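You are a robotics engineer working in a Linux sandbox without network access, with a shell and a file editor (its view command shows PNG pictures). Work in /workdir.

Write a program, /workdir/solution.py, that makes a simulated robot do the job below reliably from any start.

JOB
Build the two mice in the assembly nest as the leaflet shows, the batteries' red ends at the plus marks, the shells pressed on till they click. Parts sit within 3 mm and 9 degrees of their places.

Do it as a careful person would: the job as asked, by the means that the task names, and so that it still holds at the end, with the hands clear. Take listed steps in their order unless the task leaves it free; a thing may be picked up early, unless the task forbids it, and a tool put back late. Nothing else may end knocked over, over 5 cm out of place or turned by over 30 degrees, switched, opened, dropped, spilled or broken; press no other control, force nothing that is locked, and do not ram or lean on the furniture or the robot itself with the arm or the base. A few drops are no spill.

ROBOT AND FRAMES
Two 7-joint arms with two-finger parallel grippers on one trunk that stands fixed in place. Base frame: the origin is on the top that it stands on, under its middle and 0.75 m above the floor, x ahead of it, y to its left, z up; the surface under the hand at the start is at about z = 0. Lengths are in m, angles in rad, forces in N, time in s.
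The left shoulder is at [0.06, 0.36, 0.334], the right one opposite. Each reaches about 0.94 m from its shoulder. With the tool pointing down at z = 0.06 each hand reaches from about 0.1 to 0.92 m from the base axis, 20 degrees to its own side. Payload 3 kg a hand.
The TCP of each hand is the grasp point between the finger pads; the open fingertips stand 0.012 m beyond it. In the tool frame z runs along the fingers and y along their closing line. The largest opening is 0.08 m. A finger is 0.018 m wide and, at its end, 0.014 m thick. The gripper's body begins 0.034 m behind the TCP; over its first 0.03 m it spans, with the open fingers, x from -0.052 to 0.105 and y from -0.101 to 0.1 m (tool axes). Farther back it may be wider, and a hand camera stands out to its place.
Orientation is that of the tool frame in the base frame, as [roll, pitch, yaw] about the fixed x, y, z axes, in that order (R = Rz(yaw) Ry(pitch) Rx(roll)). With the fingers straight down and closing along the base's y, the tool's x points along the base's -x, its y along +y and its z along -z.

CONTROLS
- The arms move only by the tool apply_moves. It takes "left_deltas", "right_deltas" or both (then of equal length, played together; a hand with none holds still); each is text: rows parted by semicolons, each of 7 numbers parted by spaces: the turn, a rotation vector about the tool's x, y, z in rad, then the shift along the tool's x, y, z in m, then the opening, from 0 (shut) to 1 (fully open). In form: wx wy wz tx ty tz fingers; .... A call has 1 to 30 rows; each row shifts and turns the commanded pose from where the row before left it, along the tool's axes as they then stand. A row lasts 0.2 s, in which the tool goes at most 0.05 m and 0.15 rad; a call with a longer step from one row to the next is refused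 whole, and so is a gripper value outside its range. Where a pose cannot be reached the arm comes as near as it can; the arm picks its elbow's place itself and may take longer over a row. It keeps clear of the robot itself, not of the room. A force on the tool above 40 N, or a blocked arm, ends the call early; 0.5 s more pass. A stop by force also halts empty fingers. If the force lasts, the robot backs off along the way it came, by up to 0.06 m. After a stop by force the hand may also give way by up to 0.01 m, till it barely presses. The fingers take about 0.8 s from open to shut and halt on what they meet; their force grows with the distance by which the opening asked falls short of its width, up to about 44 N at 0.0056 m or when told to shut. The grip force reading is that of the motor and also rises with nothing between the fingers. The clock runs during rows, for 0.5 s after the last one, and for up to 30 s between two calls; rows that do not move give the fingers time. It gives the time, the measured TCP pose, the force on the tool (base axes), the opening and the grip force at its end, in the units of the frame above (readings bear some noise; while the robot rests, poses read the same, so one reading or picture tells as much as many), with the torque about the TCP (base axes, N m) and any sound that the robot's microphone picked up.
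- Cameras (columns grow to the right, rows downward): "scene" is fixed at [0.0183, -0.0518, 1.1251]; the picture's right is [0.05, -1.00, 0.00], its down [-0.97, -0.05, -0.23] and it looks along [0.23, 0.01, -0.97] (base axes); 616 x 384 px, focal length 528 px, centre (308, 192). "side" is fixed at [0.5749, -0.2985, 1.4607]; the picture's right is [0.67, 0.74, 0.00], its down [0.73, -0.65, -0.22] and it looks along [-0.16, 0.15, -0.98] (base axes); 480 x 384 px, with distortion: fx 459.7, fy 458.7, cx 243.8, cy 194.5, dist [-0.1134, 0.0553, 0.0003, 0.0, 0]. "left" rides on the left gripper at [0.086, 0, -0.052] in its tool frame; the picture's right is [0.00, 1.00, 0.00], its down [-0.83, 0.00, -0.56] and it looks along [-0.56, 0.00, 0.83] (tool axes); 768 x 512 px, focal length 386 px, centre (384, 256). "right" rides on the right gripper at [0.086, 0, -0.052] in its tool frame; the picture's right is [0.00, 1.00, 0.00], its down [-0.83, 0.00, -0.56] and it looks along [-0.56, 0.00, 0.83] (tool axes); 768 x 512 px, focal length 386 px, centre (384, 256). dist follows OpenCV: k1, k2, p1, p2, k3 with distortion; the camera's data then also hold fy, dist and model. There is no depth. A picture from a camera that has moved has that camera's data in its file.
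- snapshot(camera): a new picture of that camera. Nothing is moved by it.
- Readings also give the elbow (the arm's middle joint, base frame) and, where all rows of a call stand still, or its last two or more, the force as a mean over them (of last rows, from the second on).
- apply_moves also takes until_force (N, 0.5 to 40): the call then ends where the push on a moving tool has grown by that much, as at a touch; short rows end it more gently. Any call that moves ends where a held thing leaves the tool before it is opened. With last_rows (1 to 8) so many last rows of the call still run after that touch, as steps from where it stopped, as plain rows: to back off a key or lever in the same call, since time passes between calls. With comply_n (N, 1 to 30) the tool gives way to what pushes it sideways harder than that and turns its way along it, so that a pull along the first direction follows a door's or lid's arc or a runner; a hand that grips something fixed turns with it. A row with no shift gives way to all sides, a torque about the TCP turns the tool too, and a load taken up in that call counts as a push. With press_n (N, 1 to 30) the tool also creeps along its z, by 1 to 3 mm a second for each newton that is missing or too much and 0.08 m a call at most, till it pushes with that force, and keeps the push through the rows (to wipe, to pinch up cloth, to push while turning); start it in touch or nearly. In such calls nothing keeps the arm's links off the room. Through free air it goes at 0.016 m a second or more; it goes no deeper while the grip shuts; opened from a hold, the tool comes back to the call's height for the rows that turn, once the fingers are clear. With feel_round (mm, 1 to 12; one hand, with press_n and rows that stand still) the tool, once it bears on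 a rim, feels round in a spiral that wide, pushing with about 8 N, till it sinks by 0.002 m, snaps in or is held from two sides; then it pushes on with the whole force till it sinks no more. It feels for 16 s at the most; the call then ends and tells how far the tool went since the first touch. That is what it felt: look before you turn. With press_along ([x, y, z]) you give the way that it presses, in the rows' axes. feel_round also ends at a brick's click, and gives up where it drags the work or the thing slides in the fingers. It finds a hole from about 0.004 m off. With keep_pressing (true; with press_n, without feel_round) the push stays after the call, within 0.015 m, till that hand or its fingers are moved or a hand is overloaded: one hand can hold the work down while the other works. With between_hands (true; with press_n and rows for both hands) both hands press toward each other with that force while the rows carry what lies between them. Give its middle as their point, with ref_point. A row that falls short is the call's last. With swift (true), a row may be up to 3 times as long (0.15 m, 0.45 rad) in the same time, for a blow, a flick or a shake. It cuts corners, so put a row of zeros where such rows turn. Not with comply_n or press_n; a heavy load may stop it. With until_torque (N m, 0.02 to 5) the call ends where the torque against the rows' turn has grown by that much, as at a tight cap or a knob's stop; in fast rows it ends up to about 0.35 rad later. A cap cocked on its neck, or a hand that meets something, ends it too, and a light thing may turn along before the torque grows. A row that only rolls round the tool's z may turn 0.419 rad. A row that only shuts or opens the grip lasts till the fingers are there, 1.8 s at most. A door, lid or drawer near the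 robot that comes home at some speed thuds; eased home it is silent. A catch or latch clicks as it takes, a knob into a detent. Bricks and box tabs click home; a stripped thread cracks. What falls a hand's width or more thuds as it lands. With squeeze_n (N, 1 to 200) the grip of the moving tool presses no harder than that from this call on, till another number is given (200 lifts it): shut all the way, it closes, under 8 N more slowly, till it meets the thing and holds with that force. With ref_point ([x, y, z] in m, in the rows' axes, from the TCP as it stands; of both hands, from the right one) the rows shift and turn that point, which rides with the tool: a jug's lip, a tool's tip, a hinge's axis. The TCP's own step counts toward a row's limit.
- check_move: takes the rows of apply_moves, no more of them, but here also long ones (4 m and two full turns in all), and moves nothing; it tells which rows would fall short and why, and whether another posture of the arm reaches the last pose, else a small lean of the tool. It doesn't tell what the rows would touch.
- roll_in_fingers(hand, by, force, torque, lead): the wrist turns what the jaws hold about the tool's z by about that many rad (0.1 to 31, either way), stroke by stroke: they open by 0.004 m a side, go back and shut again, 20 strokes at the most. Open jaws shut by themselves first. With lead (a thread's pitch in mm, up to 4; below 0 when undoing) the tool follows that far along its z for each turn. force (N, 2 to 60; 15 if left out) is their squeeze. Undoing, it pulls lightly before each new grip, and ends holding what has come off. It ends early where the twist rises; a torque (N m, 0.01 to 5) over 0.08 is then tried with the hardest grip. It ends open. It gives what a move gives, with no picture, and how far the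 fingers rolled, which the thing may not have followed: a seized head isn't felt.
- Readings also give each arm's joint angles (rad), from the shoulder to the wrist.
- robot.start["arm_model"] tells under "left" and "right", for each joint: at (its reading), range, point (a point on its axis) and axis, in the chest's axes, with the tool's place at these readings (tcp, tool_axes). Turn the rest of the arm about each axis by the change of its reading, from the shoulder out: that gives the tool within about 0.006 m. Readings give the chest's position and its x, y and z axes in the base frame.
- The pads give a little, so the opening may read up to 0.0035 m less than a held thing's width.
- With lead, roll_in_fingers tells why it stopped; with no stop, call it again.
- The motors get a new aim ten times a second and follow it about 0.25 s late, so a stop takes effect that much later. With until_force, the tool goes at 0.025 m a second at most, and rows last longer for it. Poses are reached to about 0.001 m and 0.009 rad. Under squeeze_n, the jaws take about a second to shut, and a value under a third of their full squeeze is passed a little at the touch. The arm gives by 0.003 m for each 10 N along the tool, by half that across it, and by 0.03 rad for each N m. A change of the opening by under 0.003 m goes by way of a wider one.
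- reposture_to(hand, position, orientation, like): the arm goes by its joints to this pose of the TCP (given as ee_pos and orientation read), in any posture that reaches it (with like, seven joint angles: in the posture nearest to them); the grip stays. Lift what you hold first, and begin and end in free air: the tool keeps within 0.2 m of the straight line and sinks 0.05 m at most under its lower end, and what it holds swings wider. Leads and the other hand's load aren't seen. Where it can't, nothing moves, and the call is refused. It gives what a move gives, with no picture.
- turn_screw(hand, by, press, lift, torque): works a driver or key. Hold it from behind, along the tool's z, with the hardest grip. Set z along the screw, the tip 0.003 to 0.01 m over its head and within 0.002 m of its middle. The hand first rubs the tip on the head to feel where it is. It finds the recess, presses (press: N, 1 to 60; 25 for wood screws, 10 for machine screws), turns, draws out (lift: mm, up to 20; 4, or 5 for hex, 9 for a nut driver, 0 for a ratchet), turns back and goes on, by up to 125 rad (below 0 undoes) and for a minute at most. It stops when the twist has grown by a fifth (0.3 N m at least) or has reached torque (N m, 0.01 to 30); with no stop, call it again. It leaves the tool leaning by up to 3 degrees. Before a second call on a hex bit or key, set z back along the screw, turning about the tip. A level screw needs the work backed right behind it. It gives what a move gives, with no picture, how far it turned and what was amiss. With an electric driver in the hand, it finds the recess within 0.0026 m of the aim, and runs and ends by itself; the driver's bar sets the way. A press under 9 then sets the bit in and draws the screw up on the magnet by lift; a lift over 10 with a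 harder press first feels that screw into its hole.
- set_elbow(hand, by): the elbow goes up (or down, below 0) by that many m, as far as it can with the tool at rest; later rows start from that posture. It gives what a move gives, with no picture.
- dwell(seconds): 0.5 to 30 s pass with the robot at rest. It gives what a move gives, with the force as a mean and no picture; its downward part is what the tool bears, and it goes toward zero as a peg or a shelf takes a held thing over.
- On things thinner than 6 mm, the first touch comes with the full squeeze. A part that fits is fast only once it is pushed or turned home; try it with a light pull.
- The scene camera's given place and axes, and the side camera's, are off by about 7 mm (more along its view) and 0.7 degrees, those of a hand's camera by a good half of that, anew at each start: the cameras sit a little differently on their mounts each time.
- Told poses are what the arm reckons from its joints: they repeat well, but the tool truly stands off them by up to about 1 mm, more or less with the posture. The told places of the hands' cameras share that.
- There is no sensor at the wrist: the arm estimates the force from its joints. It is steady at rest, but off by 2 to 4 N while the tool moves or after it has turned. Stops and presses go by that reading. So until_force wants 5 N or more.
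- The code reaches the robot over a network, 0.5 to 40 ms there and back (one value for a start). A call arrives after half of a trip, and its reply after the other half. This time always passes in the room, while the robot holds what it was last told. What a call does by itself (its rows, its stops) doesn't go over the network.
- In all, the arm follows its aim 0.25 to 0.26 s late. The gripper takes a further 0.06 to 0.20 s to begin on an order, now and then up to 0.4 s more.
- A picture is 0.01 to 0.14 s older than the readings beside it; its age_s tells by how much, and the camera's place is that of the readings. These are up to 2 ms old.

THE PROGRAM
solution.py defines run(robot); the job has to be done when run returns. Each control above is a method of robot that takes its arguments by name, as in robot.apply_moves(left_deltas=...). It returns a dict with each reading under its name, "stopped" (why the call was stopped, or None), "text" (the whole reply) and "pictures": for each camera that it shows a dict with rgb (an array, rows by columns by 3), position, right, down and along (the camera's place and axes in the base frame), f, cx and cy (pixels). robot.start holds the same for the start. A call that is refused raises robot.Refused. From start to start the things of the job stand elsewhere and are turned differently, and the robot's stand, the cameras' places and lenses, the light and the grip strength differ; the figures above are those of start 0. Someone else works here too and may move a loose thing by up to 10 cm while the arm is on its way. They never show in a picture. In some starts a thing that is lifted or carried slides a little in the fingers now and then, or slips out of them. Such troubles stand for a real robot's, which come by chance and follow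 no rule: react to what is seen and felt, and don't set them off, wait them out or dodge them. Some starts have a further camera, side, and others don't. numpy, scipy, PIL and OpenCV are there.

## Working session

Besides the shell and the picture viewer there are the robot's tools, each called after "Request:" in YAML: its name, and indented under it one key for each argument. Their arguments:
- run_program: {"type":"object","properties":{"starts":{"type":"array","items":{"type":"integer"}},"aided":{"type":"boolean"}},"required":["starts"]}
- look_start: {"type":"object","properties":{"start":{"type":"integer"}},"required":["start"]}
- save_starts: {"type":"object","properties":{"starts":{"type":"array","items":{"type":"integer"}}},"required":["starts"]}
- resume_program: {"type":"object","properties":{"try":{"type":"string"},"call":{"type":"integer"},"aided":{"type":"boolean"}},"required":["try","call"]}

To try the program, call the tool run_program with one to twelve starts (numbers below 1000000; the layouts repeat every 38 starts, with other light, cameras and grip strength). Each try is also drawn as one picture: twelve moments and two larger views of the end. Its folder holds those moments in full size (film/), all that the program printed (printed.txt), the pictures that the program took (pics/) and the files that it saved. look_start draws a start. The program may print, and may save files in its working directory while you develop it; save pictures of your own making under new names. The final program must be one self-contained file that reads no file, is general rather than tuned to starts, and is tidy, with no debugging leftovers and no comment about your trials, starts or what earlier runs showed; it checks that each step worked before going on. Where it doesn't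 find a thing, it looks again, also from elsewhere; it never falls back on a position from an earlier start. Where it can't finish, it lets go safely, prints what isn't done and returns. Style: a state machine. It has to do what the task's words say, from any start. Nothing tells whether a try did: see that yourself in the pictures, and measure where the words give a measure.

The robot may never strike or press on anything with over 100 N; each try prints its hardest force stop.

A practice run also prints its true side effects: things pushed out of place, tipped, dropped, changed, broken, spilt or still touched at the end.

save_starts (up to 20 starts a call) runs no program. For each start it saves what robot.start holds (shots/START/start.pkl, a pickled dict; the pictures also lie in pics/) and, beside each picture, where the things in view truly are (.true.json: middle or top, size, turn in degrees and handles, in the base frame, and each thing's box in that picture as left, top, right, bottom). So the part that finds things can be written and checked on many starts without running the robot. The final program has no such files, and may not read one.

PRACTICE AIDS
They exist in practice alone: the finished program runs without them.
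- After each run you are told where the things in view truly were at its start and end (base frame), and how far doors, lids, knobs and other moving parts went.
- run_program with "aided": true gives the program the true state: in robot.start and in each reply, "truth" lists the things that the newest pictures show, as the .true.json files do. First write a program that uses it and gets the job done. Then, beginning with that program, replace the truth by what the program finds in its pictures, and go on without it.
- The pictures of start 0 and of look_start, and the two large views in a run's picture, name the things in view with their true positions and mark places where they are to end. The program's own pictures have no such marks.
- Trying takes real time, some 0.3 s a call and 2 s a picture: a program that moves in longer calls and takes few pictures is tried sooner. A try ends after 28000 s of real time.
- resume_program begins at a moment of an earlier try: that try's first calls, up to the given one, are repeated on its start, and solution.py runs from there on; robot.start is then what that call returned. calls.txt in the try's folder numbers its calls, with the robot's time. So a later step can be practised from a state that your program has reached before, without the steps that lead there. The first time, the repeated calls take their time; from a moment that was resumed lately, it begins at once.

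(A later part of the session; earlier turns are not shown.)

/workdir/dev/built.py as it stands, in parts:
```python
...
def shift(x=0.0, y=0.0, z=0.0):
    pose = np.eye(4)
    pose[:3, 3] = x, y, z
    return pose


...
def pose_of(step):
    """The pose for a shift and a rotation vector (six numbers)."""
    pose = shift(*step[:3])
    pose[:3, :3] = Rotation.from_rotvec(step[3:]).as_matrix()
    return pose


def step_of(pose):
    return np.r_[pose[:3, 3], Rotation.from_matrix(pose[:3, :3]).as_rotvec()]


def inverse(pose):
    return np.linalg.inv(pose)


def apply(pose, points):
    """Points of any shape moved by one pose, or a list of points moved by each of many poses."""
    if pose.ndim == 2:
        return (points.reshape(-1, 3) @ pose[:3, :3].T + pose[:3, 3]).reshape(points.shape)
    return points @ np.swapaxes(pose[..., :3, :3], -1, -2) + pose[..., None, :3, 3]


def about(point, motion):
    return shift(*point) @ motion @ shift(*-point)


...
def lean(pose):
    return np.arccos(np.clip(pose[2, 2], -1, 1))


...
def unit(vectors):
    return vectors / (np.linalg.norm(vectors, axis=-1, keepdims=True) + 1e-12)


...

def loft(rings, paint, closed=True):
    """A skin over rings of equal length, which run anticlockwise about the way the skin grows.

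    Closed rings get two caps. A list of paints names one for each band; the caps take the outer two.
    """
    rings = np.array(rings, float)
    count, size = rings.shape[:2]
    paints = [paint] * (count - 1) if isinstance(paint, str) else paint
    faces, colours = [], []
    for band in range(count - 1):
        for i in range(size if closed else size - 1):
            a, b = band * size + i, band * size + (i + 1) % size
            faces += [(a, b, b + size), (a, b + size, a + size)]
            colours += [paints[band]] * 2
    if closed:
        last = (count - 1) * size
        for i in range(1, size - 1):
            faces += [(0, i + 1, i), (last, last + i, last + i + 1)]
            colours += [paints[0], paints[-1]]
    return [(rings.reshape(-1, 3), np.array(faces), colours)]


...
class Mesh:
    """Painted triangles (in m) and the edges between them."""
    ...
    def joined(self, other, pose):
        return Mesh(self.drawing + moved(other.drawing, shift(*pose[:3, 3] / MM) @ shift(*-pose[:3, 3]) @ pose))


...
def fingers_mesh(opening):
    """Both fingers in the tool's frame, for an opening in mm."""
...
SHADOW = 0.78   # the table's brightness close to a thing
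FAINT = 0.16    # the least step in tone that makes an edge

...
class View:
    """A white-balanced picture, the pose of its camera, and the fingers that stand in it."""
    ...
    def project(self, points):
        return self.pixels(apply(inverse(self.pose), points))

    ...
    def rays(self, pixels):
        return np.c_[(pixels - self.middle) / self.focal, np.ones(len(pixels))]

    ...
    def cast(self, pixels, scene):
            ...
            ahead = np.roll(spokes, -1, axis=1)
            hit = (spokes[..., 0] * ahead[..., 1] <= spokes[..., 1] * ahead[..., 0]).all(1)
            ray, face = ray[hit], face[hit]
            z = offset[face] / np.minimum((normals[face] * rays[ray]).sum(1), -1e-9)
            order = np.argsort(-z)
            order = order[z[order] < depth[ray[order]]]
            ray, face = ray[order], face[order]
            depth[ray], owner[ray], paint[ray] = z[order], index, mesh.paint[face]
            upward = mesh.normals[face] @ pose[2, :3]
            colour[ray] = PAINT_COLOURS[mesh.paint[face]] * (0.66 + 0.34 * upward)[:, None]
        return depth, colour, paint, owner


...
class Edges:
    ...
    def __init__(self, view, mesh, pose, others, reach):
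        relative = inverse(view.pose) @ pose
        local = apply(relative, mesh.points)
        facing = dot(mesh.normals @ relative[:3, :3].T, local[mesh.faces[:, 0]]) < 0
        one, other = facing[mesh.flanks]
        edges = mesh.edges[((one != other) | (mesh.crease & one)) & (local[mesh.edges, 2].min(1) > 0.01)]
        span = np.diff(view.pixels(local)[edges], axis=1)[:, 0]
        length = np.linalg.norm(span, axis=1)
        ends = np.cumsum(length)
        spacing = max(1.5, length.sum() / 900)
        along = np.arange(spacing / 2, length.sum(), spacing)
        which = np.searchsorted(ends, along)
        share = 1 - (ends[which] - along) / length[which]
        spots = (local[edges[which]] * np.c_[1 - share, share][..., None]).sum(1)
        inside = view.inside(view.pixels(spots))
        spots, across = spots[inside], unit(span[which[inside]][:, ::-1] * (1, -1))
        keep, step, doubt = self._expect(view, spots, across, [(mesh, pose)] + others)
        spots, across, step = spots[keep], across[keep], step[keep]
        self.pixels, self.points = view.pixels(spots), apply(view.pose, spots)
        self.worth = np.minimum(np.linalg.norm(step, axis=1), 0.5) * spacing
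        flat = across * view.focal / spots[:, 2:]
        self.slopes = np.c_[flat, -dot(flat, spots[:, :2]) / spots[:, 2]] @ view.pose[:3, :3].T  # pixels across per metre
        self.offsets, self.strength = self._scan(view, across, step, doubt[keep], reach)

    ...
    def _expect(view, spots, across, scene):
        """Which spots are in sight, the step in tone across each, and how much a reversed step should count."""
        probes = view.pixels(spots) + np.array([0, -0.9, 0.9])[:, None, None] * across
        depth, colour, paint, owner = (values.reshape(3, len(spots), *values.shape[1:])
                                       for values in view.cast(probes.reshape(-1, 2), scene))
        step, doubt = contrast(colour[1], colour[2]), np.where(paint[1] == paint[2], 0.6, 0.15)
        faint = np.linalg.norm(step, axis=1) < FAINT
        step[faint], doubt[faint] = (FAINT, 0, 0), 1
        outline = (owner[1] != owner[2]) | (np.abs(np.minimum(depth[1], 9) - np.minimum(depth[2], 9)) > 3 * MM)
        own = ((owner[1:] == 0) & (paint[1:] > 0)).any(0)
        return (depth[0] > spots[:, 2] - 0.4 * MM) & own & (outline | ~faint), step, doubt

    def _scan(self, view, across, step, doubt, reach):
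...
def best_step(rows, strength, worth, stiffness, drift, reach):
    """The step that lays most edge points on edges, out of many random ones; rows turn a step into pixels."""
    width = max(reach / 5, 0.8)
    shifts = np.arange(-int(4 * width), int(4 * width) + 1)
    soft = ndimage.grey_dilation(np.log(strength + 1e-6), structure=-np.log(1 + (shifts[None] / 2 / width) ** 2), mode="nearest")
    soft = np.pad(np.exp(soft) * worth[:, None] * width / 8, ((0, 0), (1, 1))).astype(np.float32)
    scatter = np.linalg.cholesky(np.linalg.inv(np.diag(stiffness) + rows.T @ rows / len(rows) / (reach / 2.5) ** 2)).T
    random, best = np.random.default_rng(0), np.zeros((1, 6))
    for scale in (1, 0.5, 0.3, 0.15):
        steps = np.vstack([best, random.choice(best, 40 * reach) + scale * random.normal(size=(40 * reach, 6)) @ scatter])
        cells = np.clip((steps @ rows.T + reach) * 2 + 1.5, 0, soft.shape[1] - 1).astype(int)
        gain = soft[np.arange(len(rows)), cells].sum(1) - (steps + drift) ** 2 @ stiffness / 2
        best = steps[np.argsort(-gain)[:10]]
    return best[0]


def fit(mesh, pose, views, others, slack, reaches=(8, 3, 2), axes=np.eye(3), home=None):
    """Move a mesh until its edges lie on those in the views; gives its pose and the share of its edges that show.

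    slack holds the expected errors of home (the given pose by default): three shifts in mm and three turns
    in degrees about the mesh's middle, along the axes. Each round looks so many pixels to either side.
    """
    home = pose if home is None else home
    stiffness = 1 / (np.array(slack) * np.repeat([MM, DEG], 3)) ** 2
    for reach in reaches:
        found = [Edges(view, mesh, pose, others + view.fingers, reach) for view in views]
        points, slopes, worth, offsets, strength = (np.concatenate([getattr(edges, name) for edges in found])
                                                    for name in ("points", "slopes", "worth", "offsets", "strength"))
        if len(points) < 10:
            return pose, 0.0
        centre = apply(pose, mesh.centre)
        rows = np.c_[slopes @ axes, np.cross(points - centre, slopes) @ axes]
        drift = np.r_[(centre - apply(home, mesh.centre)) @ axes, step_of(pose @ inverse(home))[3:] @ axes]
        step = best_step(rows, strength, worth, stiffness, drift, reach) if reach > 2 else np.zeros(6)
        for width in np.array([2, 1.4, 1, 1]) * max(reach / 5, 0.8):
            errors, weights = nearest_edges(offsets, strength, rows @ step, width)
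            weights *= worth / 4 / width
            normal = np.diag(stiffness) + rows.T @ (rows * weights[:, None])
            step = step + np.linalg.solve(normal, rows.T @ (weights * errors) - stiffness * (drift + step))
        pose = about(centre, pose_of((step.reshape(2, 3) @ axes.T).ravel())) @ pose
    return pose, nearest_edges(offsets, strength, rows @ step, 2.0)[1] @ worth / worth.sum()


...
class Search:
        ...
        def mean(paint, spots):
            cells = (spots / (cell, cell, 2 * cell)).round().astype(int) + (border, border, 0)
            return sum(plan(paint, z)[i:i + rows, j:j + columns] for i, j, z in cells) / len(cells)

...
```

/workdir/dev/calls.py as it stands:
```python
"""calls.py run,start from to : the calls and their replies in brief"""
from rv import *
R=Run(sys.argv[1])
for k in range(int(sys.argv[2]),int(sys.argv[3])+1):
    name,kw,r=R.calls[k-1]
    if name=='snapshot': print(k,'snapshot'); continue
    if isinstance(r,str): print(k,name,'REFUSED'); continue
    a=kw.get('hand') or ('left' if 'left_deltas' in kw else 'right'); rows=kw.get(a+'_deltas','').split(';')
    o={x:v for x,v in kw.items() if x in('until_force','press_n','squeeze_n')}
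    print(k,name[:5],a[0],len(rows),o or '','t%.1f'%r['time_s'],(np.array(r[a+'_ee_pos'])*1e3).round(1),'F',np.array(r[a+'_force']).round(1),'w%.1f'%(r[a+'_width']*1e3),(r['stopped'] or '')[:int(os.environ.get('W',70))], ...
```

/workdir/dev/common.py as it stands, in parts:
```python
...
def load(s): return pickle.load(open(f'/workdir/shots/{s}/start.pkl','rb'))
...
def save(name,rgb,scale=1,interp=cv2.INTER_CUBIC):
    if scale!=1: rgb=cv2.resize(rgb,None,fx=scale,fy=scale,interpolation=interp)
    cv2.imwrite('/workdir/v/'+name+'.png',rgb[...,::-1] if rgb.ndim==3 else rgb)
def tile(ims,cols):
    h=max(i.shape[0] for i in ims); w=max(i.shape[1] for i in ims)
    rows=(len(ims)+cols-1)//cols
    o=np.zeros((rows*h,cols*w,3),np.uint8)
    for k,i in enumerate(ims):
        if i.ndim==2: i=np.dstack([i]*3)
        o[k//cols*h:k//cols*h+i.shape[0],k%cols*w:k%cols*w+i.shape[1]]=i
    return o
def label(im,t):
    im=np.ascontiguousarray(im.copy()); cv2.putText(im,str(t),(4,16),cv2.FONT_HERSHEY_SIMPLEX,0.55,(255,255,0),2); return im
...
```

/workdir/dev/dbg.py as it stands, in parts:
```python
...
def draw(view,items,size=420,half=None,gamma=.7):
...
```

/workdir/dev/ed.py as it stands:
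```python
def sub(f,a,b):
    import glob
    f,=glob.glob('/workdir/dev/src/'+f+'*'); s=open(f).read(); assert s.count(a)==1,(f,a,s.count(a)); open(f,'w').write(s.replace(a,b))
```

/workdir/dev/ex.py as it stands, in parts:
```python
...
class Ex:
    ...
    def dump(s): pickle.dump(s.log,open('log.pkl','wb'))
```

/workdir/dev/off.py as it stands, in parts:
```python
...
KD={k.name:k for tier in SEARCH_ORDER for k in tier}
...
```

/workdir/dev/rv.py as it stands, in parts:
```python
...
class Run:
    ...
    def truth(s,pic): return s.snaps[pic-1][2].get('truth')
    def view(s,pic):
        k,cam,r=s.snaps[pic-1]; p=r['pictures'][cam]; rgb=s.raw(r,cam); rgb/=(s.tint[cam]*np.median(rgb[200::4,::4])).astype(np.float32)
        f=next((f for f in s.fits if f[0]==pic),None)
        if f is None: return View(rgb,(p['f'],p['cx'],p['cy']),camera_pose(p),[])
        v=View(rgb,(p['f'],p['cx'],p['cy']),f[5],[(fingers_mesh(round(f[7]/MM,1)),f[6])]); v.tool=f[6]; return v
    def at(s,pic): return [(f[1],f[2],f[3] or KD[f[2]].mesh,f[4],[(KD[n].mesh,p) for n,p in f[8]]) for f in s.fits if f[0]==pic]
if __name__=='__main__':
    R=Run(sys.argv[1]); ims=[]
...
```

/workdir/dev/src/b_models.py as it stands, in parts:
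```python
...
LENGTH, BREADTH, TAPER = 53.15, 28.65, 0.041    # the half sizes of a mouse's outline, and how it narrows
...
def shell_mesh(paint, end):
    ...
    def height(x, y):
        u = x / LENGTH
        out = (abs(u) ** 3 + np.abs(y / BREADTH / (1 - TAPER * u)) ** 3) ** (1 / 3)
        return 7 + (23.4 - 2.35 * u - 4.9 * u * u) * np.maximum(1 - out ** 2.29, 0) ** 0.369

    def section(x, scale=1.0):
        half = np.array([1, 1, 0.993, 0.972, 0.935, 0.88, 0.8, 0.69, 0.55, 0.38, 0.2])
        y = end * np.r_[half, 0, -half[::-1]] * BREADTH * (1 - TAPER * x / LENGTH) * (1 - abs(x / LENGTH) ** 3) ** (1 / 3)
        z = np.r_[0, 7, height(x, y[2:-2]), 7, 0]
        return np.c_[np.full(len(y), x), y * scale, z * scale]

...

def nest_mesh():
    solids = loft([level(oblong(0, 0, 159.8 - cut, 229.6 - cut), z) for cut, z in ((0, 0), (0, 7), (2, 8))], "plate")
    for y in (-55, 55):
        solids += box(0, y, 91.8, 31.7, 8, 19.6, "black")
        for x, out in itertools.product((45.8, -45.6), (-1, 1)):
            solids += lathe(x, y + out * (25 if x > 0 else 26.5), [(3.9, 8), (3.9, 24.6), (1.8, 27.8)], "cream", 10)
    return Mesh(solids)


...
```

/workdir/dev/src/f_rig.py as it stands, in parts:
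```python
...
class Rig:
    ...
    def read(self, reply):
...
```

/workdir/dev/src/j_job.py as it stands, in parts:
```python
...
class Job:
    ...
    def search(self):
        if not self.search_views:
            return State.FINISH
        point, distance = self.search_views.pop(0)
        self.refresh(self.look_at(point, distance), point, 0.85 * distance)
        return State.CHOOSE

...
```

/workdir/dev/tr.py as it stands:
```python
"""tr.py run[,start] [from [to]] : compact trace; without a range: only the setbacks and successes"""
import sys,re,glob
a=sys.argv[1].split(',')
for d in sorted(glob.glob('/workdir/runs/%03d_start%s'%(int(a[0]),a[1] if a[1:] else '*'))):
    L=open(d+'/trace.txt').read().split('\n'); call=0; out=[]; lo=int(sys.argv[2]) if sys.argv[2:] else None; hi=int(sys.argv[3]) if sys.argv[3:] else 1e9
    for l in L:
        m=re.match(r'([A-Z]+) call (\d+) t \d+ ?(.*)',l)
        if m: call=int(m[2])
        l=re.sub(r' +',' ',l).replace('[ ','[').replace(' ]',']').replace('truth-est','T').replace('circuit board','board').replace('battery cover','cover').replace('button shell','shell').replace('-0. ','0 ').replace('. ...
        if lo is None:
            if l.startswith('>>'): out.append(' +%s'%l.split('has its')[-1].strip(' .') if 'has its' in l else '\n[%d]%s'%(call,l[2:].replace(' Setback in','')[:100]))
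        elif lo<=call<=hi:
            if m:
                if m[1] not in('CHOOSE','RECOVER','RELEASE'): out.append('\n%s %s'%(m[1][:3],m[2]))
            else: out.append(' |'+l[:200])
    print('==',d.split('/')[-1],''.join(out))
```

```bash
cd /workdir/dev; W=40 python calls.py 21,0 483 487; W=40 python calls.py 21,2 231 235; python - <<'EOF'
from rv import *
R=Run('21,0'); print([t for t in R.truth(99) if 'white battery' in t['name']])
EOF
cd /workdir/dev; python - <<'EOF'
from rv import *
R=Run('21,0'); ims=[]
for pic in (99,100,105):
    v=R.view(pic); ims.append(label(draw(v,[(KD['receiver'].mesh,shift(.432,.139,0),[])],half=75 if pic!=100 else 130),pic))
save('rv',tile(ims,3))
EOF
```

```text
483 apply l 6  t817.0 [380.7 382.3  85. ] F [ 1.1 -0.9 -2.2] w56.0   
484 snapshot
485 repos l 1  t820.0 [435.5 172.6 112.7] F [-0.1 -0.8 -2.3] w56.0   
486 repos l 1  t822.3 [451.3 116.8 116.8] F [-0.4  0.3  0.2] w0.0 stopped (left hand): the held thing left thud 
487 apply l 3 {'squeeze_n': 200} t824.0 [451.3 116.8 116.8] F [-0.3  0.4 -0.2] w80.0   
231 apply l 6  t403.4 [485.2 319.6  86.1] F [-0.3 -1.1 -0.5] w9.2   
232 snapshot
233 repos l 1  t406.4 [462.3  87.8 173.9] F [-0.8 -0.6 -0.4] w9.2   
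234 repos l 1  t407.9 [407.8   7.7 130.6] F [-0.4 -0.9 -0.5] w0.0 stopped (left hand): the held thing left thud 
235 apply l 3 {'squeeze_n': 200} t410.3 [408.8   7.7 131.1] F [-0.8 -0.7 -0.5] w79.8   
[{'name': 'white battery cover', 'centre': [0.432, 0.139, 0.013], 'size': [0.057, 0.054, 0.031], 'yaw': -159.0, 'tilt': 164, 'foot_top_z': [-0.012, 0.038]}]
```

View /workdir/v/rv.png

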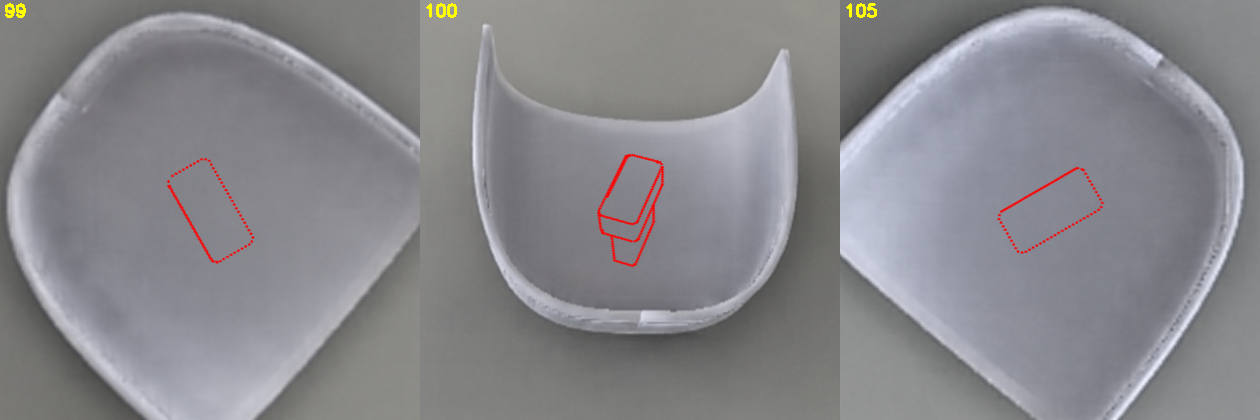

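```bash
cd /workdir/dev
python rv.py 21,0 75 76 81 89 90 93 97 102 103
```

```text
(no output)
```

View /workdir/v/rv.png

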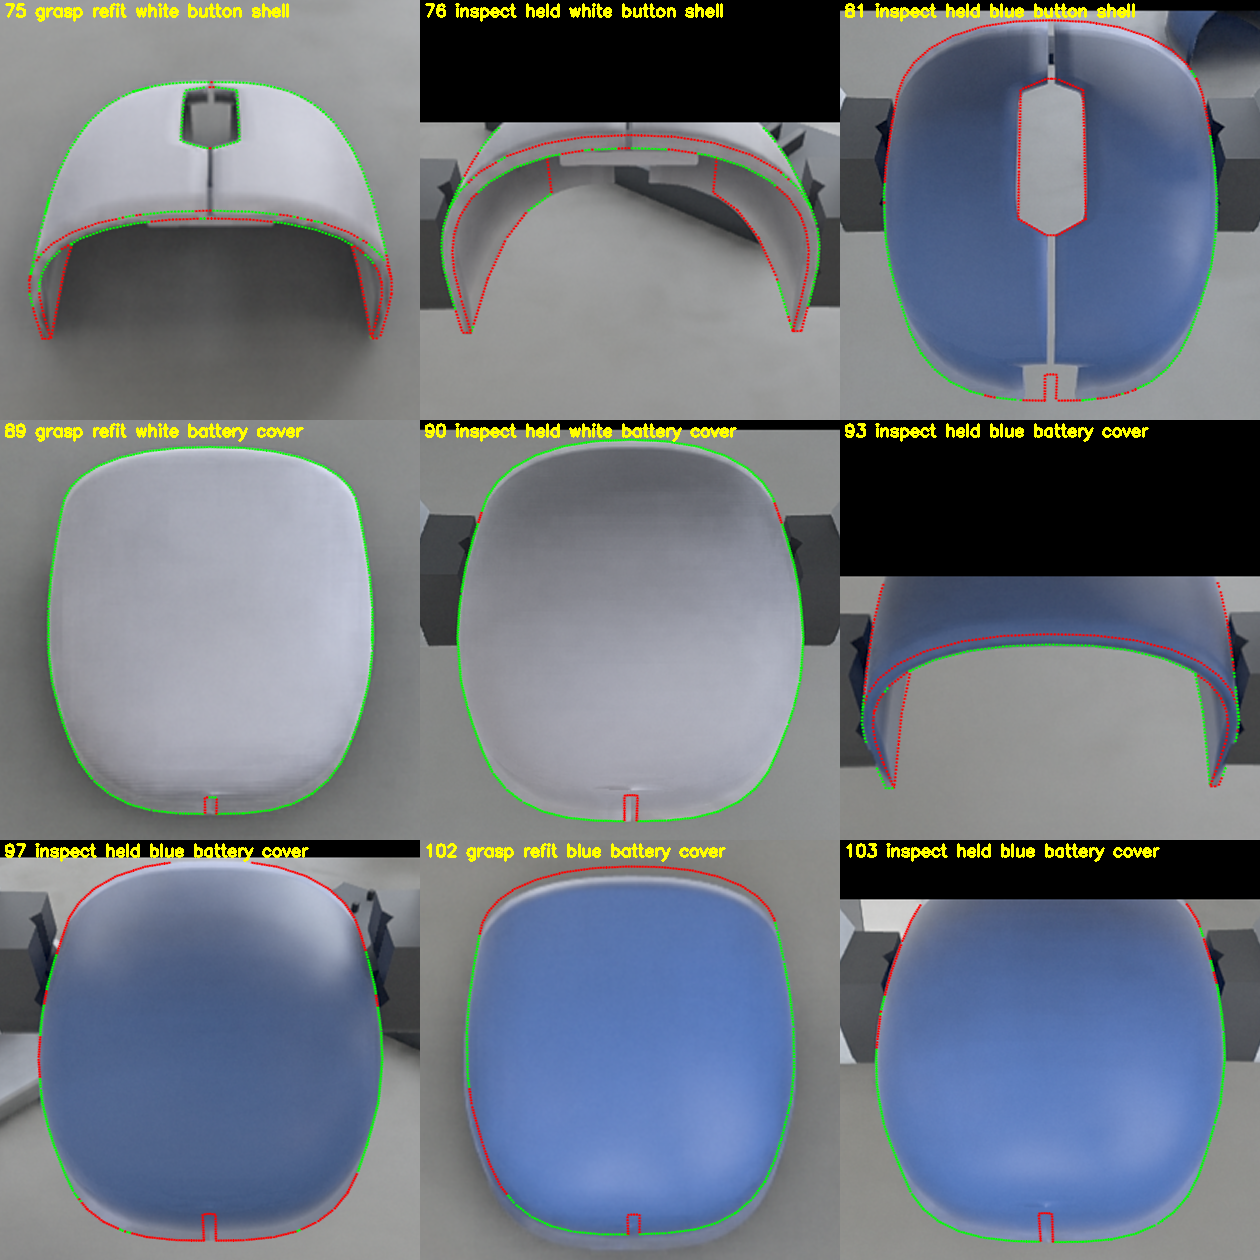

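```bash
cd /workdir/dev; python - <<'EOF'
from rv import *
R=Run('21,0'); R3=Run('21,3')
def cr(R,pic,c,h,size=620):
    v=R.view(pic); s=size/2/h; M=np.array([[-s,0,(c[0]+h)*s],[0,-s,(c[1]+h*.8)*s]])
    return label((255*np.clip(cv2.warpAffine(v.rgb,M,(size,int(size*.8)),flags=cv2.INTER_CUBIC)/2.1,0,1)**.9).astype(np.uint8),pic)
def cen(R,pic): f=[f for f in R.at(pic) if 'shell' in f[1] or 'cover' in f[1]][0]; px=R.view(pic).project(apply(f[3],f[2].points)); px=np.clip(px,0,[768,512]); return (px.min(0)+px.max(0))/2
save('rv',tile([cr(R,76,cen(R,76),135),cr(R,100,cen(R,100)+(0,20),110),cr(R,80,cen(R,80),110),cr(R,93,cen(R,93),135)],2))
EOF
```

```text
(no output)
```

View /workdir/v/rv.png

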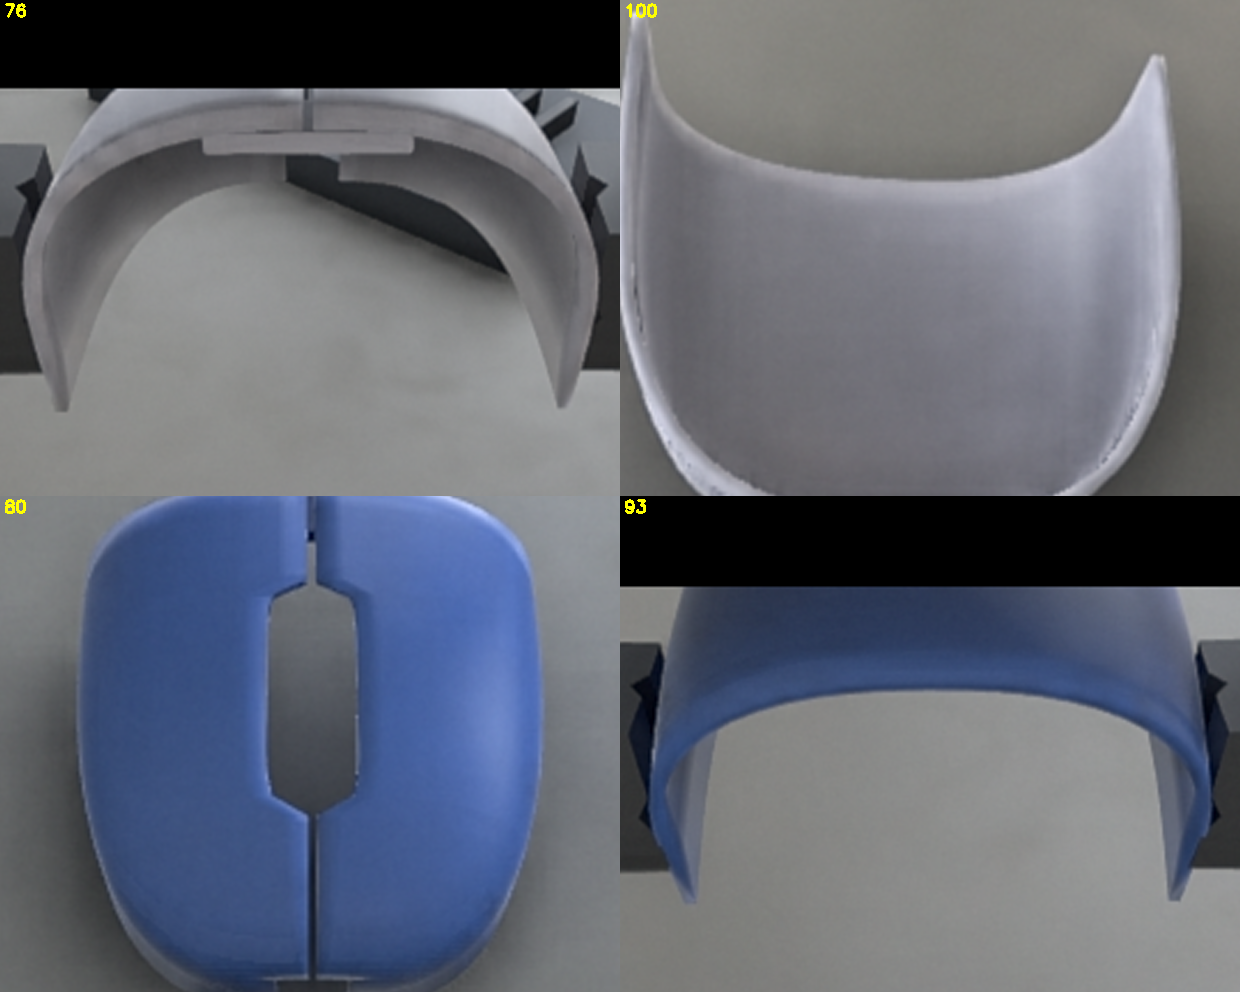

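```bash
cd /workdir/dev; cp -r src src_bak1; cat > bench.py <<'EOF'
"""bench.py [filter] : replays the recorded fits with the present models from disturbed seeds"""
from rv import *
import collections
RUNS=os.environ.get('RUNS','19 21,0 21,1 21,2 21,3').split()
def cases(run):
    f='/workdir/survey/cases_%s.pkl'%run
    if os.path.exists(f): return pickle.load(open(f,'rb'))
    R=Run(run); out=[]; nest=None; mice={}; built={c:0 for c in COLOURS}; events=[]; pic=0
    import re
    for l in open(R.dir+'/trace.txt'):
        m=re.search(r'pic (\d+)',l); pic=int(m[1]) if m else pic
        m=re.match(r'>> The (\w+) mouse has',l)
        if m: events.append((pic,m[1]))
    seen=set()
    for pic,tag,name,mesh,pose,cam,tool,w,oth in R.fits:
        built=collections.Counter(c for p,c in events if p<pic)
        if name=='nest': nest=pose
        c=name.split()[0]
        if 'base' in name and (mesh is not None or tag=='check refit'): mice[c]=pose
        if 'found' in tag or tag.startswith('survey'): continue
        T=[u for u in R.truth(pic) or [] if u['name']==TN.get(name) and 'centre' in u]; e=apply(pose,KD[name].mesh.centre)
        t=min(T,key=lambda u:np.linalg.norm(u['centre']-e)) if T else None
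        if name!='nest' and (t is None or np.linalg.norm(t['centre']-e)>.008): continue
        if 'held' in tag and (name,tag,w) in seen and pic>1 and any(o['pic']==pic-1 and o['tag']==tag for o in out): continue
        seen.add((name,tag,w)); v=R.view(pic)
        out.append(dict(run=run,pic=pic,tag=tag,name=name,level=built[c] if mesh is not None else 0,pose=pose,cam=cam,tool=tool,w=w,also=oth,truth=t,nest=nest,
            mice=[(k,built[k],p) for k,p in mice.items() if built[k] and not(mesh is not None and k==c)],rgb=v.rgb.astype(np.float16),lens=(v.focal,*(v.middle+.5))))
    pickle.dump(out,open(f,'wb')); return out
@functools.cache
def mouse(c,n):
    m=BASES[c].mesh
    for st in STEPS[1:n]: m=m.joined(st[c].mesh,st[c].seat)
    return m
def setup(c):
    v=View(c['rgb'].astype(np.float32),c['lens'],c['cam'],[(fingers_mesh(round(c['w']/MM,1)),c['tool'])]); m=mouse(c['name'].split()[0],c['level']) if c['level'] else KD[c['name']].mesh
    o=[(KD[n].mesh,p) for n,p in c['also']]+[(mouse(k,n),p) for k,n,p in c['mice']]+([(NEST.mesh,c['nest'])] if c['name']!='nest' else [])
    return v,m,[x for x in o if np.linalg.norm(x[1][:2,3]-c['pose'][:2,3])<.22]
def one(c,n=3):
    v,m,o=setup(c); rng=np.random.default_rng(c['pic']); res=[]; held='held' in c['tag']; k=KD[c['name']]
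    for i in range(n):
        if held: ax=c['tool'][:3,:3]; sd=(.5,.2,1,.3,1,.5); sl,re=(1,.5,3,2,8,3),(14,4,2)
        elif c['tag']=='grasp refit': ax=np.eye(3); sd=(1,1,.3,.1,.1,1); sl,re=(2,2,1.1,.4,.4,3),(12,4,2)
        else: ax=np.eye(3); sd=(.7,.7,.2,.1,.1,.5); sl,re=(1.5,1.5,.6,.3,.3,1),(8,4,2)
        d=(rng.normal(size=6)*sd*np.repeat([MM,DEG],3)).reshape(2,3)@ax.T
        p,s=fit(m,about(apply(c['pose'],m.centre),pose_of(d.ravel()))@c['pose'],[v],o,sl,re,ax); res.append((p,s))
    P=np.array([apply(p,k.mesh.centre) for p,_ in res]); best=max(res,key=lambda r:r[1])
    return dict(score=np.mean([s for _,s in res]),spread=np.sqrt(P.var(0,ddof=1).sum())*1e3,err=(np.array(c['truth']['centre'])-P)*1e3 if c['truth'] else P*0,pose=best[0],v=v,m=m,o=o)
def group(c): return ('held' if 'held' in c['tag'] else 'table' if c['tag']=='grasp refit' else 'host' if c['level'] or c['name']=='nest' else 'seated')+' '+c['name']+(' %d'%min(c['level'],5) if c['level'] and os.environ.get('LV') else '')
if __name__=='__main__':
    import re
    G=collections.defaultdict(list); worst=[]
    for run in RUNS:
        for c in cases(run):
            if re.search(sys.argv[1] if sys.argv[1:] else '',group(c)):
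                r=one(c); G[group(c)].append((r['score'],r['spread'],r['err']))
                if sys.argv[2:]: worst.append((r['score'] if sys.argv[2]=='score' else -r['spread'] if sys.argv[2]=='spread' else -np.abs(r['err']).max(),label(draw(r['v'],[(r['m'],r['pose'],r['o'])]),'%s/%d %.2f sp%.1f'%(run,c['pic'],r['score'],r['spread']))))
    for g in sorted(G):
        s,sp,e=zip(*G[g]); e=np.vstack(e); print('%-28s n%3d score %.2f min %.2f spread %.2f max %.1f  err xy %.2f max %.1f z %+.2f sd %.2f'%(g,len(s),np.mean(s),min(s),np.mean(sp),max(sp),np.sqrt((e[:,:2]**2).sum(1).mean()),np.linalg.norm(e[:,:2],axis=1).max(),e[:,2].mean(),e[:,2].std()))
    if worst: save('rv',tile([w[1] for w in sorted(worst,key=lambda w:w[0])[:6]],3))
EOF
time python bench.py
```

```text
held battery                 n 26 score 0.59 min 0.39 spread 0.41 max 0.7  err xy 1.92 max 3.9 z -0.63 sd 1.33
held blue base               n 18 score 0.39 min 0.31 spread 0.01 max 0.0  err xy 0.64 max 1.2 z +0.29 sd 0.38
held blue battery cover      n 10 score 0.42 min 0.25 spread 0.05 max 0.3  err xy 0.54 max 0.9 z +0.41 sd 0.41
held blue button shell       n  4 score 0.28 min 0.23 spread 0.02 max 0.0  err xy 0.42 max 0.7 z +0.36 sd 0.23
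held circuit board           n 30 score 0.60 min 0.48 spread 0.04 max 0.1  err xy 0.94 max 2.2 z +0.41 sd 0.54
held receiver                n 10 score 0.74 min 0.46 spread 0.36 max 0.7  err xy 0.97 max 2.0 z +0.45 sd 0.57
held wheel                   n 16 score 0.60 min 0.39 spread 0.55 max 1.5  err xy 0.84 max 1.8 z +0.16 sd 0.93
held white base              n 14 score 0.54 min 0.47 spread 0.01 max 0.0  err xy 0.52 max 0.8 z +0.43 sd 0.34
held white battery cover     n  1 score 0.89 min 0.89 spread 0.00 max 0.0  err xy 0.61 max 0.6 z -0.14 sd 0.00
held white button shell      n 11 score 0.35 min 0.34 spread 0.04 max 0.1  err xy 0.80 max 1.0 z +1.03 sd 0.31
host blue base               n 44 score 0.55 min 0.09 spread 0.09 max 1.3  err xy 0.77 max 3.3 z +0.18 sd 0.50
host nest                    n 20 score 0.62 min 0.42 spread 0.03 max 0.1  err xy 0.00 max 0.0 z +0.00 sd 0.00
host white base              n 43 score 0.53 min 0.40 spread 0.06 max 0.2  err xy 0.81 max 1.9 z +0.15 sd 0.53
seated battery               n  5 score 0.56 min 0.47 spread 0.21 max 0.3  err xy 0.69 max 1.3 z -0.09 sd 0.30
seated blue base             n  5 score 0.60 min 0.53 spread 0.01 max 0.0  err xy 0.48 max 0.6 z +0.18 sd 0.26
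seated circuit board         n  9 score 0.65 min 0.60 spread 0.08 max 0.1  err xy 0.90 max 1.6 z +0.42 sd 0.41
seated receiver              n  4 score 0.76 min 0.64 spread 0.21 max 0.4  err xy 1.09 max 2.1 z +0.30 sd 0.68
seated wheel                 n  8 score 0.51 min 0.40 spread 0.26 max 0.5  err xy 0.95 max 1.8 z +0.11 sd 0.35
seated white base            n  5 score 0.70 min 0.66 spread 0.03 max 0.0  err xy 0.44 max 0.6 z +0.02 sd 0.21
table battery                n 11 score 0.80 min 0.75 spread 0.22 max 0.5  err xy 1.10 max 1.6 z +1.10 sd 0.46
table blue base              n  7 score 0.69 min 0.63 spread 0.01 max 0.0  err xy 0.51 max 0.7 z -0.09 sd 0.17
table blue battery cover     n  5 score 0.53 min 0.44 spread 0.33 max 1.3  err xy 1.91 max 3.3 z +0.42 sd 0.30
table blue button shell      n  2 score 0.62 min 0.61 spread 0.03 max 0.0  err xy 0.84 max 1.0 z +0.31 sd 0.06
table circuit board          n 16 score 0.71 min 0.58 spread 0.06 max 0.2  err xy 0.93 max 2.1 z +0.82 sd 0.42
table receiver               n  5 score 0.92 min 0.90 spread 0.23 max 0.4  err xy 0.72 max 1.1 z +0.26 sd 0.75
table wheel                  n 10 score 0.73 min 0.64 spread 0.23 max 0.4  err xy 0.62 max 1.3 z -0.31 sd 0.34
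table white base             n  6 score 0.82 min 0.75 spread 0.01 max 0.0  err xy 0.51 max 0.7 z +0.09 sd 0.18
table white battery cover    n  2 score 0.58 min 0.22 spread 0.67 max 1.3  err xy 4.85 max 7.8 z -1.76 sd 1.61
table white button shell     n  2 score 0.58 min 0.57 spread 0.08 max 0.1  err xy 0.93 max 1.2 z +0.16 sd 0.28
real	1m22.259s
user	2m16.169s
sys	0m7.240s
```

```bash
cd /workdir/dev; python - <<'EOF'
from ed import sub
sub('a_','''def loft(rings, paint, closed=True):
    """A skin over rings of equal length, which run anticlockwise about the way the skin grows.

    Closed rings get two caps. A list of paints names one for each band; the caps take the outer two.
    """''','''def loft(rings, paint, capped=True):
    """A skin over rings of equal length, which run anticlockwise about the way the skin grows.

    A list of paints names one for each band; the caps take the outer two.
    """''')
sub('a_','for i in range(size if closed else size - 1):','for i in range(size):')
sub('a_','    if closed:\n','    if capped:\n')
s=open('src/b_models.py').read(); a=s.index('    def section(x, scale=1.0):'); b=s.index('def nest_mesh')
s=s[:a]+'''    def half_width(x):
        return BREADTH * (1 - TAPER * x / LENGTH) * (1 - abs(x / LENGTH) ** 3) ** (1 / 3)

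    def flank(x, slot):
        """One side of a cross-section, from the rim up to a slot of this half width."""
        y = slot + (half_width(x) - slot) * np.array([1, 1, 0.993, 0.972, 0.935, 0.88, 0.8, 0.69, 0.55, 0.38, 0.2, 0])
        return np.c_[np.full(len(y), x), y, np.r_[0, 7, height(x, y[2:])]]

    def wall(sections):
        rings = [np.vstack([section, section[::-1] * (0.97, 0.945, 0.947)]) for section in sections]
        return loft([(rings[0] + rings[0][::-1]) / 2] + rings, paint, capped=False)

    if end < 0:
        flanks = [flank(-x, 0) for x in (0.3, 8, 16, 23, 29, 35, 40, 44.2, 47.3, 49.7, 51.5, 52.5, 53, LENGTH - 1e-9)]
        return Mesh(wall([np.vstack([side * (1, -1, 1), side[-2::-1]]) for side in flanks]))
    places = (1.7, 9, 16.1, 18.2, 25, 31.5, 38.3, 40.4, 44.2, 47.3, 49.7, 51.5, 52.5, 53.08)
    flanks = [flank(x, 4.47 if 18 < x < 39 else 0.55) for x in places]
    return Mesh(wall(flanks) + wall([side[::-1] * (1, -1, 1) for side in flanks]) + box(4.2, 0, 5, 19.5, 26.5, 28.5, paint))


'''+s[b:]; open('src/b_models.py','w').write(s)
sub('c_','''            upward = mesh.normals[face] @ pose[2, :3]
            colour[ray] = PAINT_COLOURS[mesh.paint[face]] * (0.66 + 0.34 * upward)[:, None]
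''','''            shaded = PAINT_COLOURS[mesh.paint[face]] * (0.66 + 0.34 * mesh.normals[face] @ pose[2, :3])[:, None]
            sheen = GLOSS * (1 + dot(normals[face], unit(rays[ray])))[:, None] ** 3     # at a grazing angle it mirrors the table
            colour[ray] = shaded + sheen * (shaded.mean(1, keepdims=True) - shaded)
''')
sub('c_','FAINT = 0.16 ','GLOSS = 0.8\nFAINT = 0.16 ')
sub('c_','''        keep, step, doubt = self._expect(view, spots, across, [(mesh, pose)] + others)
        spots, across, step = spots[keep], across[keep], step[keep]
''','''        keep, step, doubt, outward = self._expect(view, spots, across, [(mesh, pose)] + others)
        spots, across, step, self.outward = spots[keep], across[keep], step[keep], outward[keep]
''')
sub('c_','''how much a reversed step should count."""''','''how much a reversed step should count, and the way out of the mesh."""''')
sub('c_','''        faint = np.linalg.norm(step, axis=1) < FAINT
''','''        doubt[np.linalg.norm(step, axis=1) < UNSURE_STEP] = 0.8
        faint = np.linalg.norm(step, axis=1) < FAINT
''')
sub('c_','GLOSS = 0.8\n','GLOSS = 0.8\nUNSURE_STEP = 0.3\nHALO = 0.4      # by so many pixels blur and shadows may swell or shrink an outline\n')
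sub('c_','''        own = ((owner[1:] == 0) & (paint[1:] > 0)).any(0)
        return (depth[0] > spots[:, 2] - 0.4 * MM) & own & (outline | ~faint), step, doubt
''','''        own = (owner[1:] == 0) & (paint[1:] > 0)
        return (depth[0] > spots[:, 2] - 0.4 * MM) & own.any(0) & (outline | ~faint), step, doubt, 1.0 * own[0] - own[1]
''')
sub('c_','np.zeros((1, 6))','np.zeros((1, 7))'); sub('c_','size=(40 * reach, 6)','size=(40 * reach, 7)')
sub('c_','stiffness = 1 / (np.array(slack) * np.repeat([MM, DEG], 3)) ** 2','stiffness = 1 / np.r_[np.array(slack) * np.repeat([MM, DEG], 3), HALO] ** 2')
sub('c_','''        points, slopes, worth, offsets, strength = (np.concatenate([getattr(edges, name) for edges in found])
                                                    for name in ("points", "slopes", "worth", "offsets", "strength"))''','''        points, slopes, outward, worth, offsets, strength = (np.concatenate([getattr(edges, name) for edges in found]) for name in (
            "points", "slopes", "outward", "worth", "offsets", "strength"))''')
sub('c_','np.cross(points - centre, slopes) @ axes]','np.cross(points - centre, slopes) @ axes, outward]')
sub('c_','step_of(pose @ inverse(home))[3:] @ axes]','step_of(pose @ inverse(home))[3:] @ axes, 0]')
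sub('c_','else np.zeros(6)','else np.zeros(7)'); sub('c_','step.reshape(2, 3)','step[:6].reshape(2, 3)')
s=open('bench.py').read()
s=s.replace("sl,re=(2,2,1.1,.4,.4,3),(12,4,2)","sl,re=(2,2,.3,.4,.4,3),(12,4,2)").replace("sd=(1,1,.3,.1,.1,1)","sd=(1,1,.1,.1,.1,1)")
s=s.replace("    for i in range(n):\n","    if c['tag']=='grasp refit' and lean(c['pose'])<.03 and abs(apply(c['pose'],m.points)[:,2].min())<.002: c['pose']=shift(z=-apply(c['pose'],m.points)[:,2].min())@c['pose']\n    for i in range(n):\n")
s=s.replace("if __name__=='__main__':\n","for kv in os.environ.get('SET','').split(): setattr(S,kv.split('=')[0],float(kv.split('=')[1]))\nif __name__=='__main__':\n")
open('bench.py','w').write(s)
EOF
export OMP_NUM_THREADS=1 OPENBLAS_NUM_THREADS=1; python bench.py '(held|table).*(shell|cover)' score
```

```text
held blue battery cover      n 10 score 0.55 min 0.29 spread 0.08 max 0.2  err xy 0.50 max 0.7 z +0.34 sd 0.38
held blue button shell       n  4 score 0.43 min 0.35 spread 0.06 max 0.2  err xy 0.48 max 0.8 z +0.24 sd 0.25
held white battery cover     n  1 score 0.88 min 0.88 spread 0.03 max 0.0  err xy 0.27 max 0.3 z -0.22 sd 0.02
held white button shell      n 11 score 0.51 min 0.47 spread 0.19 max 0.4  err xy 1.06 max 1.4 z +0.74 sd 0.26
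table blue battery cover     n  5 score 0.56 min 0.50 spread 0.09 max 0.2  err xy 1.64 max 2.7 z -0.22 sd 0.11
table blue button shell      n  2 score 0.59 min 0.56 spread 0.11 max 0.2  err xy 0.61 max 0.9 z -0.31 sd 0.12
table white battery cover    n  2 score 0.57 min 0.23 spread 0.63 max 1.2  err xy 4.95 max 7.8 z -1.41 sd 0.91
table white button shell     n  2 score 0.66 min 0.64 spread 0.17 max 0.3  err xy 1.26 max 1.9 z -0.14 sd 0.13
```

View /workdir/v/rv.png

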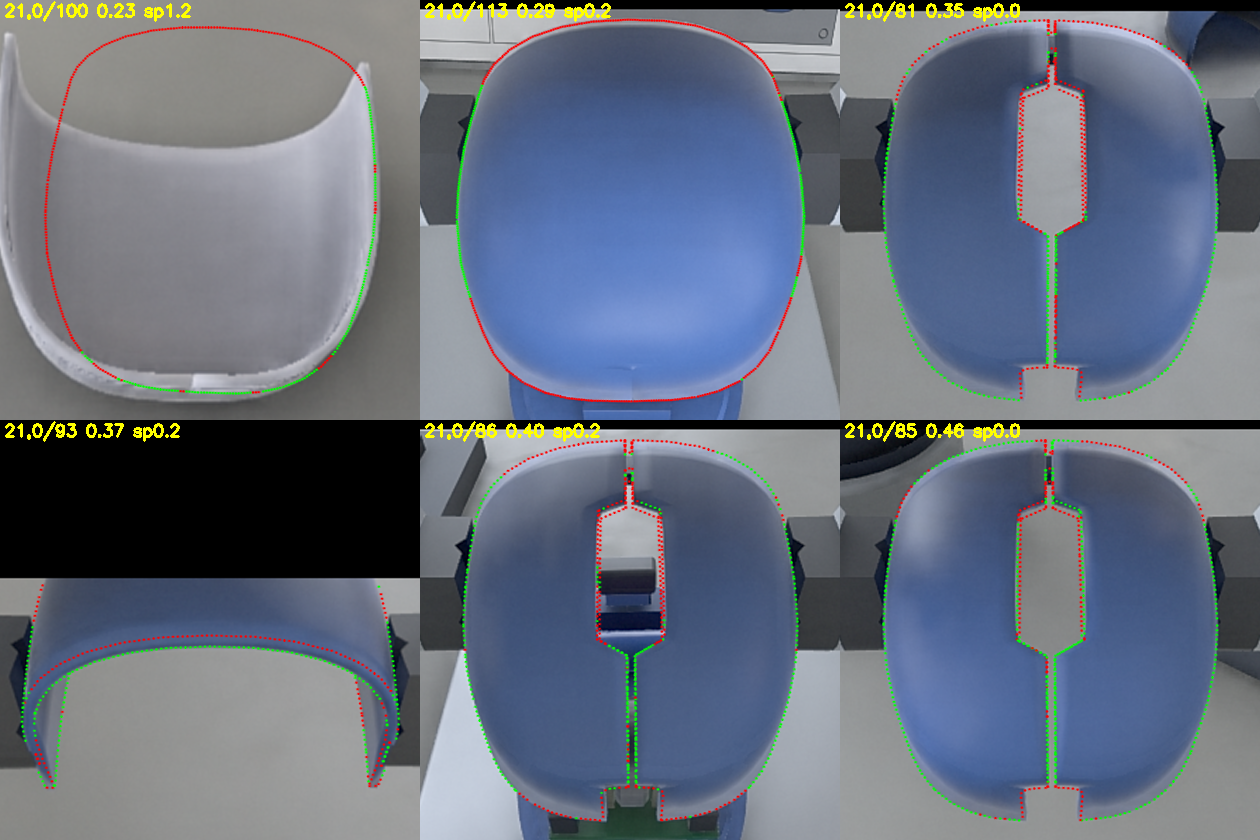

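```bash
cd /workdir/dev; export OMP_NUM_THREADS=1 OPENBLAS_NUM_THREADS=1; (python bench.py '^(held|table|seated) (batt|circ|rec|wheel|.*base)' > /tmp/a.txt &  python bench.py 'host' > /tmp/b.txt; wait); cat /tmp/a.txt /tmp/b.txt; python bench.py 'table blue batt' err
```

```text
held battery                 n 26 score 0.65 min 0.40 spread 0.37 max 0.6  err xy 1.89 max 3.6 z -0.62 sd 1.34
held blue base               n 18 score 0.38 min 0.32 spread 0.02 max 0.2  err xy 0.65 max 1.2 z +0.25 sd 0.39
held circuit board           n 30 score 0.61 min 0.49 spread 0.07 max 0.3  err xy 0.90 max 2.2 z +0.35 sd 0.57
held receiver                n 10 score 0.74 min 0.47 spread 0.38 max 0.7  err xy 0.96 max 2.0 z +0.43 sd 0.57
held wheel                   n 16 score 0.62 min 0.40 spread 0.55 max 1.6  err xy 0.82 max 1.8 z +0.17 sd 0.92
held white base              n 14 score 0.56 min 0.47 spread 0.01 max 0.1  err xy 0.51 max 0.9 z +0.42 sd 0.32
seated battery               n  5 score 0.56 min 0.45 spread 0.21 max 0.4  err xy 0.67 max 1.3 z -0.16 sd 0.29
seated blue base             n  5 score 0.56 min 0.50 spread 0.03 max 0.1  err xy 0.51 max 0.8 z +0.04 sd 0.17
seated circuit board         n  9 score 0.65 min 0.61 spread 0.11 max 0.2  err xy 0.83 max 1.5 z +0.33 sd 0.39
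seated receiver              n  4 score 0.76 min 0.65 spread 0.23 max 0.4  err xy 1.07 max 2.0 z +0.27 sd 0.66
seated wheel                 n  8 score 0.53 min 0.42 spread 0.26 max 0.5  err xy 0.95 max 1.7 z +0.12 sd 0.35
seated white base            n  5 score 0.72 min 0.67 spread 0.04 max 0.1  err xy 0.45 max 0.7 z +0.02 sd 0.24
table battery                n 11 score 0.82 min 0.78 spread 0.13 max 0.3  err xy 0.45 max 0.9 z -0.06 sd 0.12
table blue base              n  7 score 0.64 min 0.58 spread 0.05 max 0.1  err xy 0.58 max 0.9 z -0.20 sd 0.08
table circuit board          n 16 score 0.72 min 0.58 spread 0.08 max 0.2  err xy 0.91 max 2.1 z +0.59 sd 0.21
table receiver               n  5 score 0.93 min 0.91 spread 0.09 max 0.1  err xy 0.95 max 1.8 z -0.11 sd 0.10
table wheel                  n 10 score 0.78 min 0.71 spread 0.05 max 0.1  err xy 0.55 max 1.0 z -0.34 sd 0.24
table white base             n  6 score 0.82 min 0.75 spread 0.04 max 0.1  err xy 0.50 max 0.8 z -0.01 sd 0.07
host blue base               n 44 score 0.53 min 0.09 spread 0.10 max 1.3  err xy 0.94 max 3.8 z +0.08 sd 0.54
host nest                    n 20 score 0.63 min 0.43 spread 0.04 max 0.1  err xy 0.00 max 0.0 z +0.00 sd 0.00
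host white base              n 43 score 0.55 min 0.41 spread 0.08 max 0.3  err xy 0.78 max 1.9 z +0.13 sd 0.59
table blue battery cover     n  5 score 0.56 min 0.50 spread 0.09 max 0.2  err xy 1.64 max 2.7 z -0.22 sd 0.11
```

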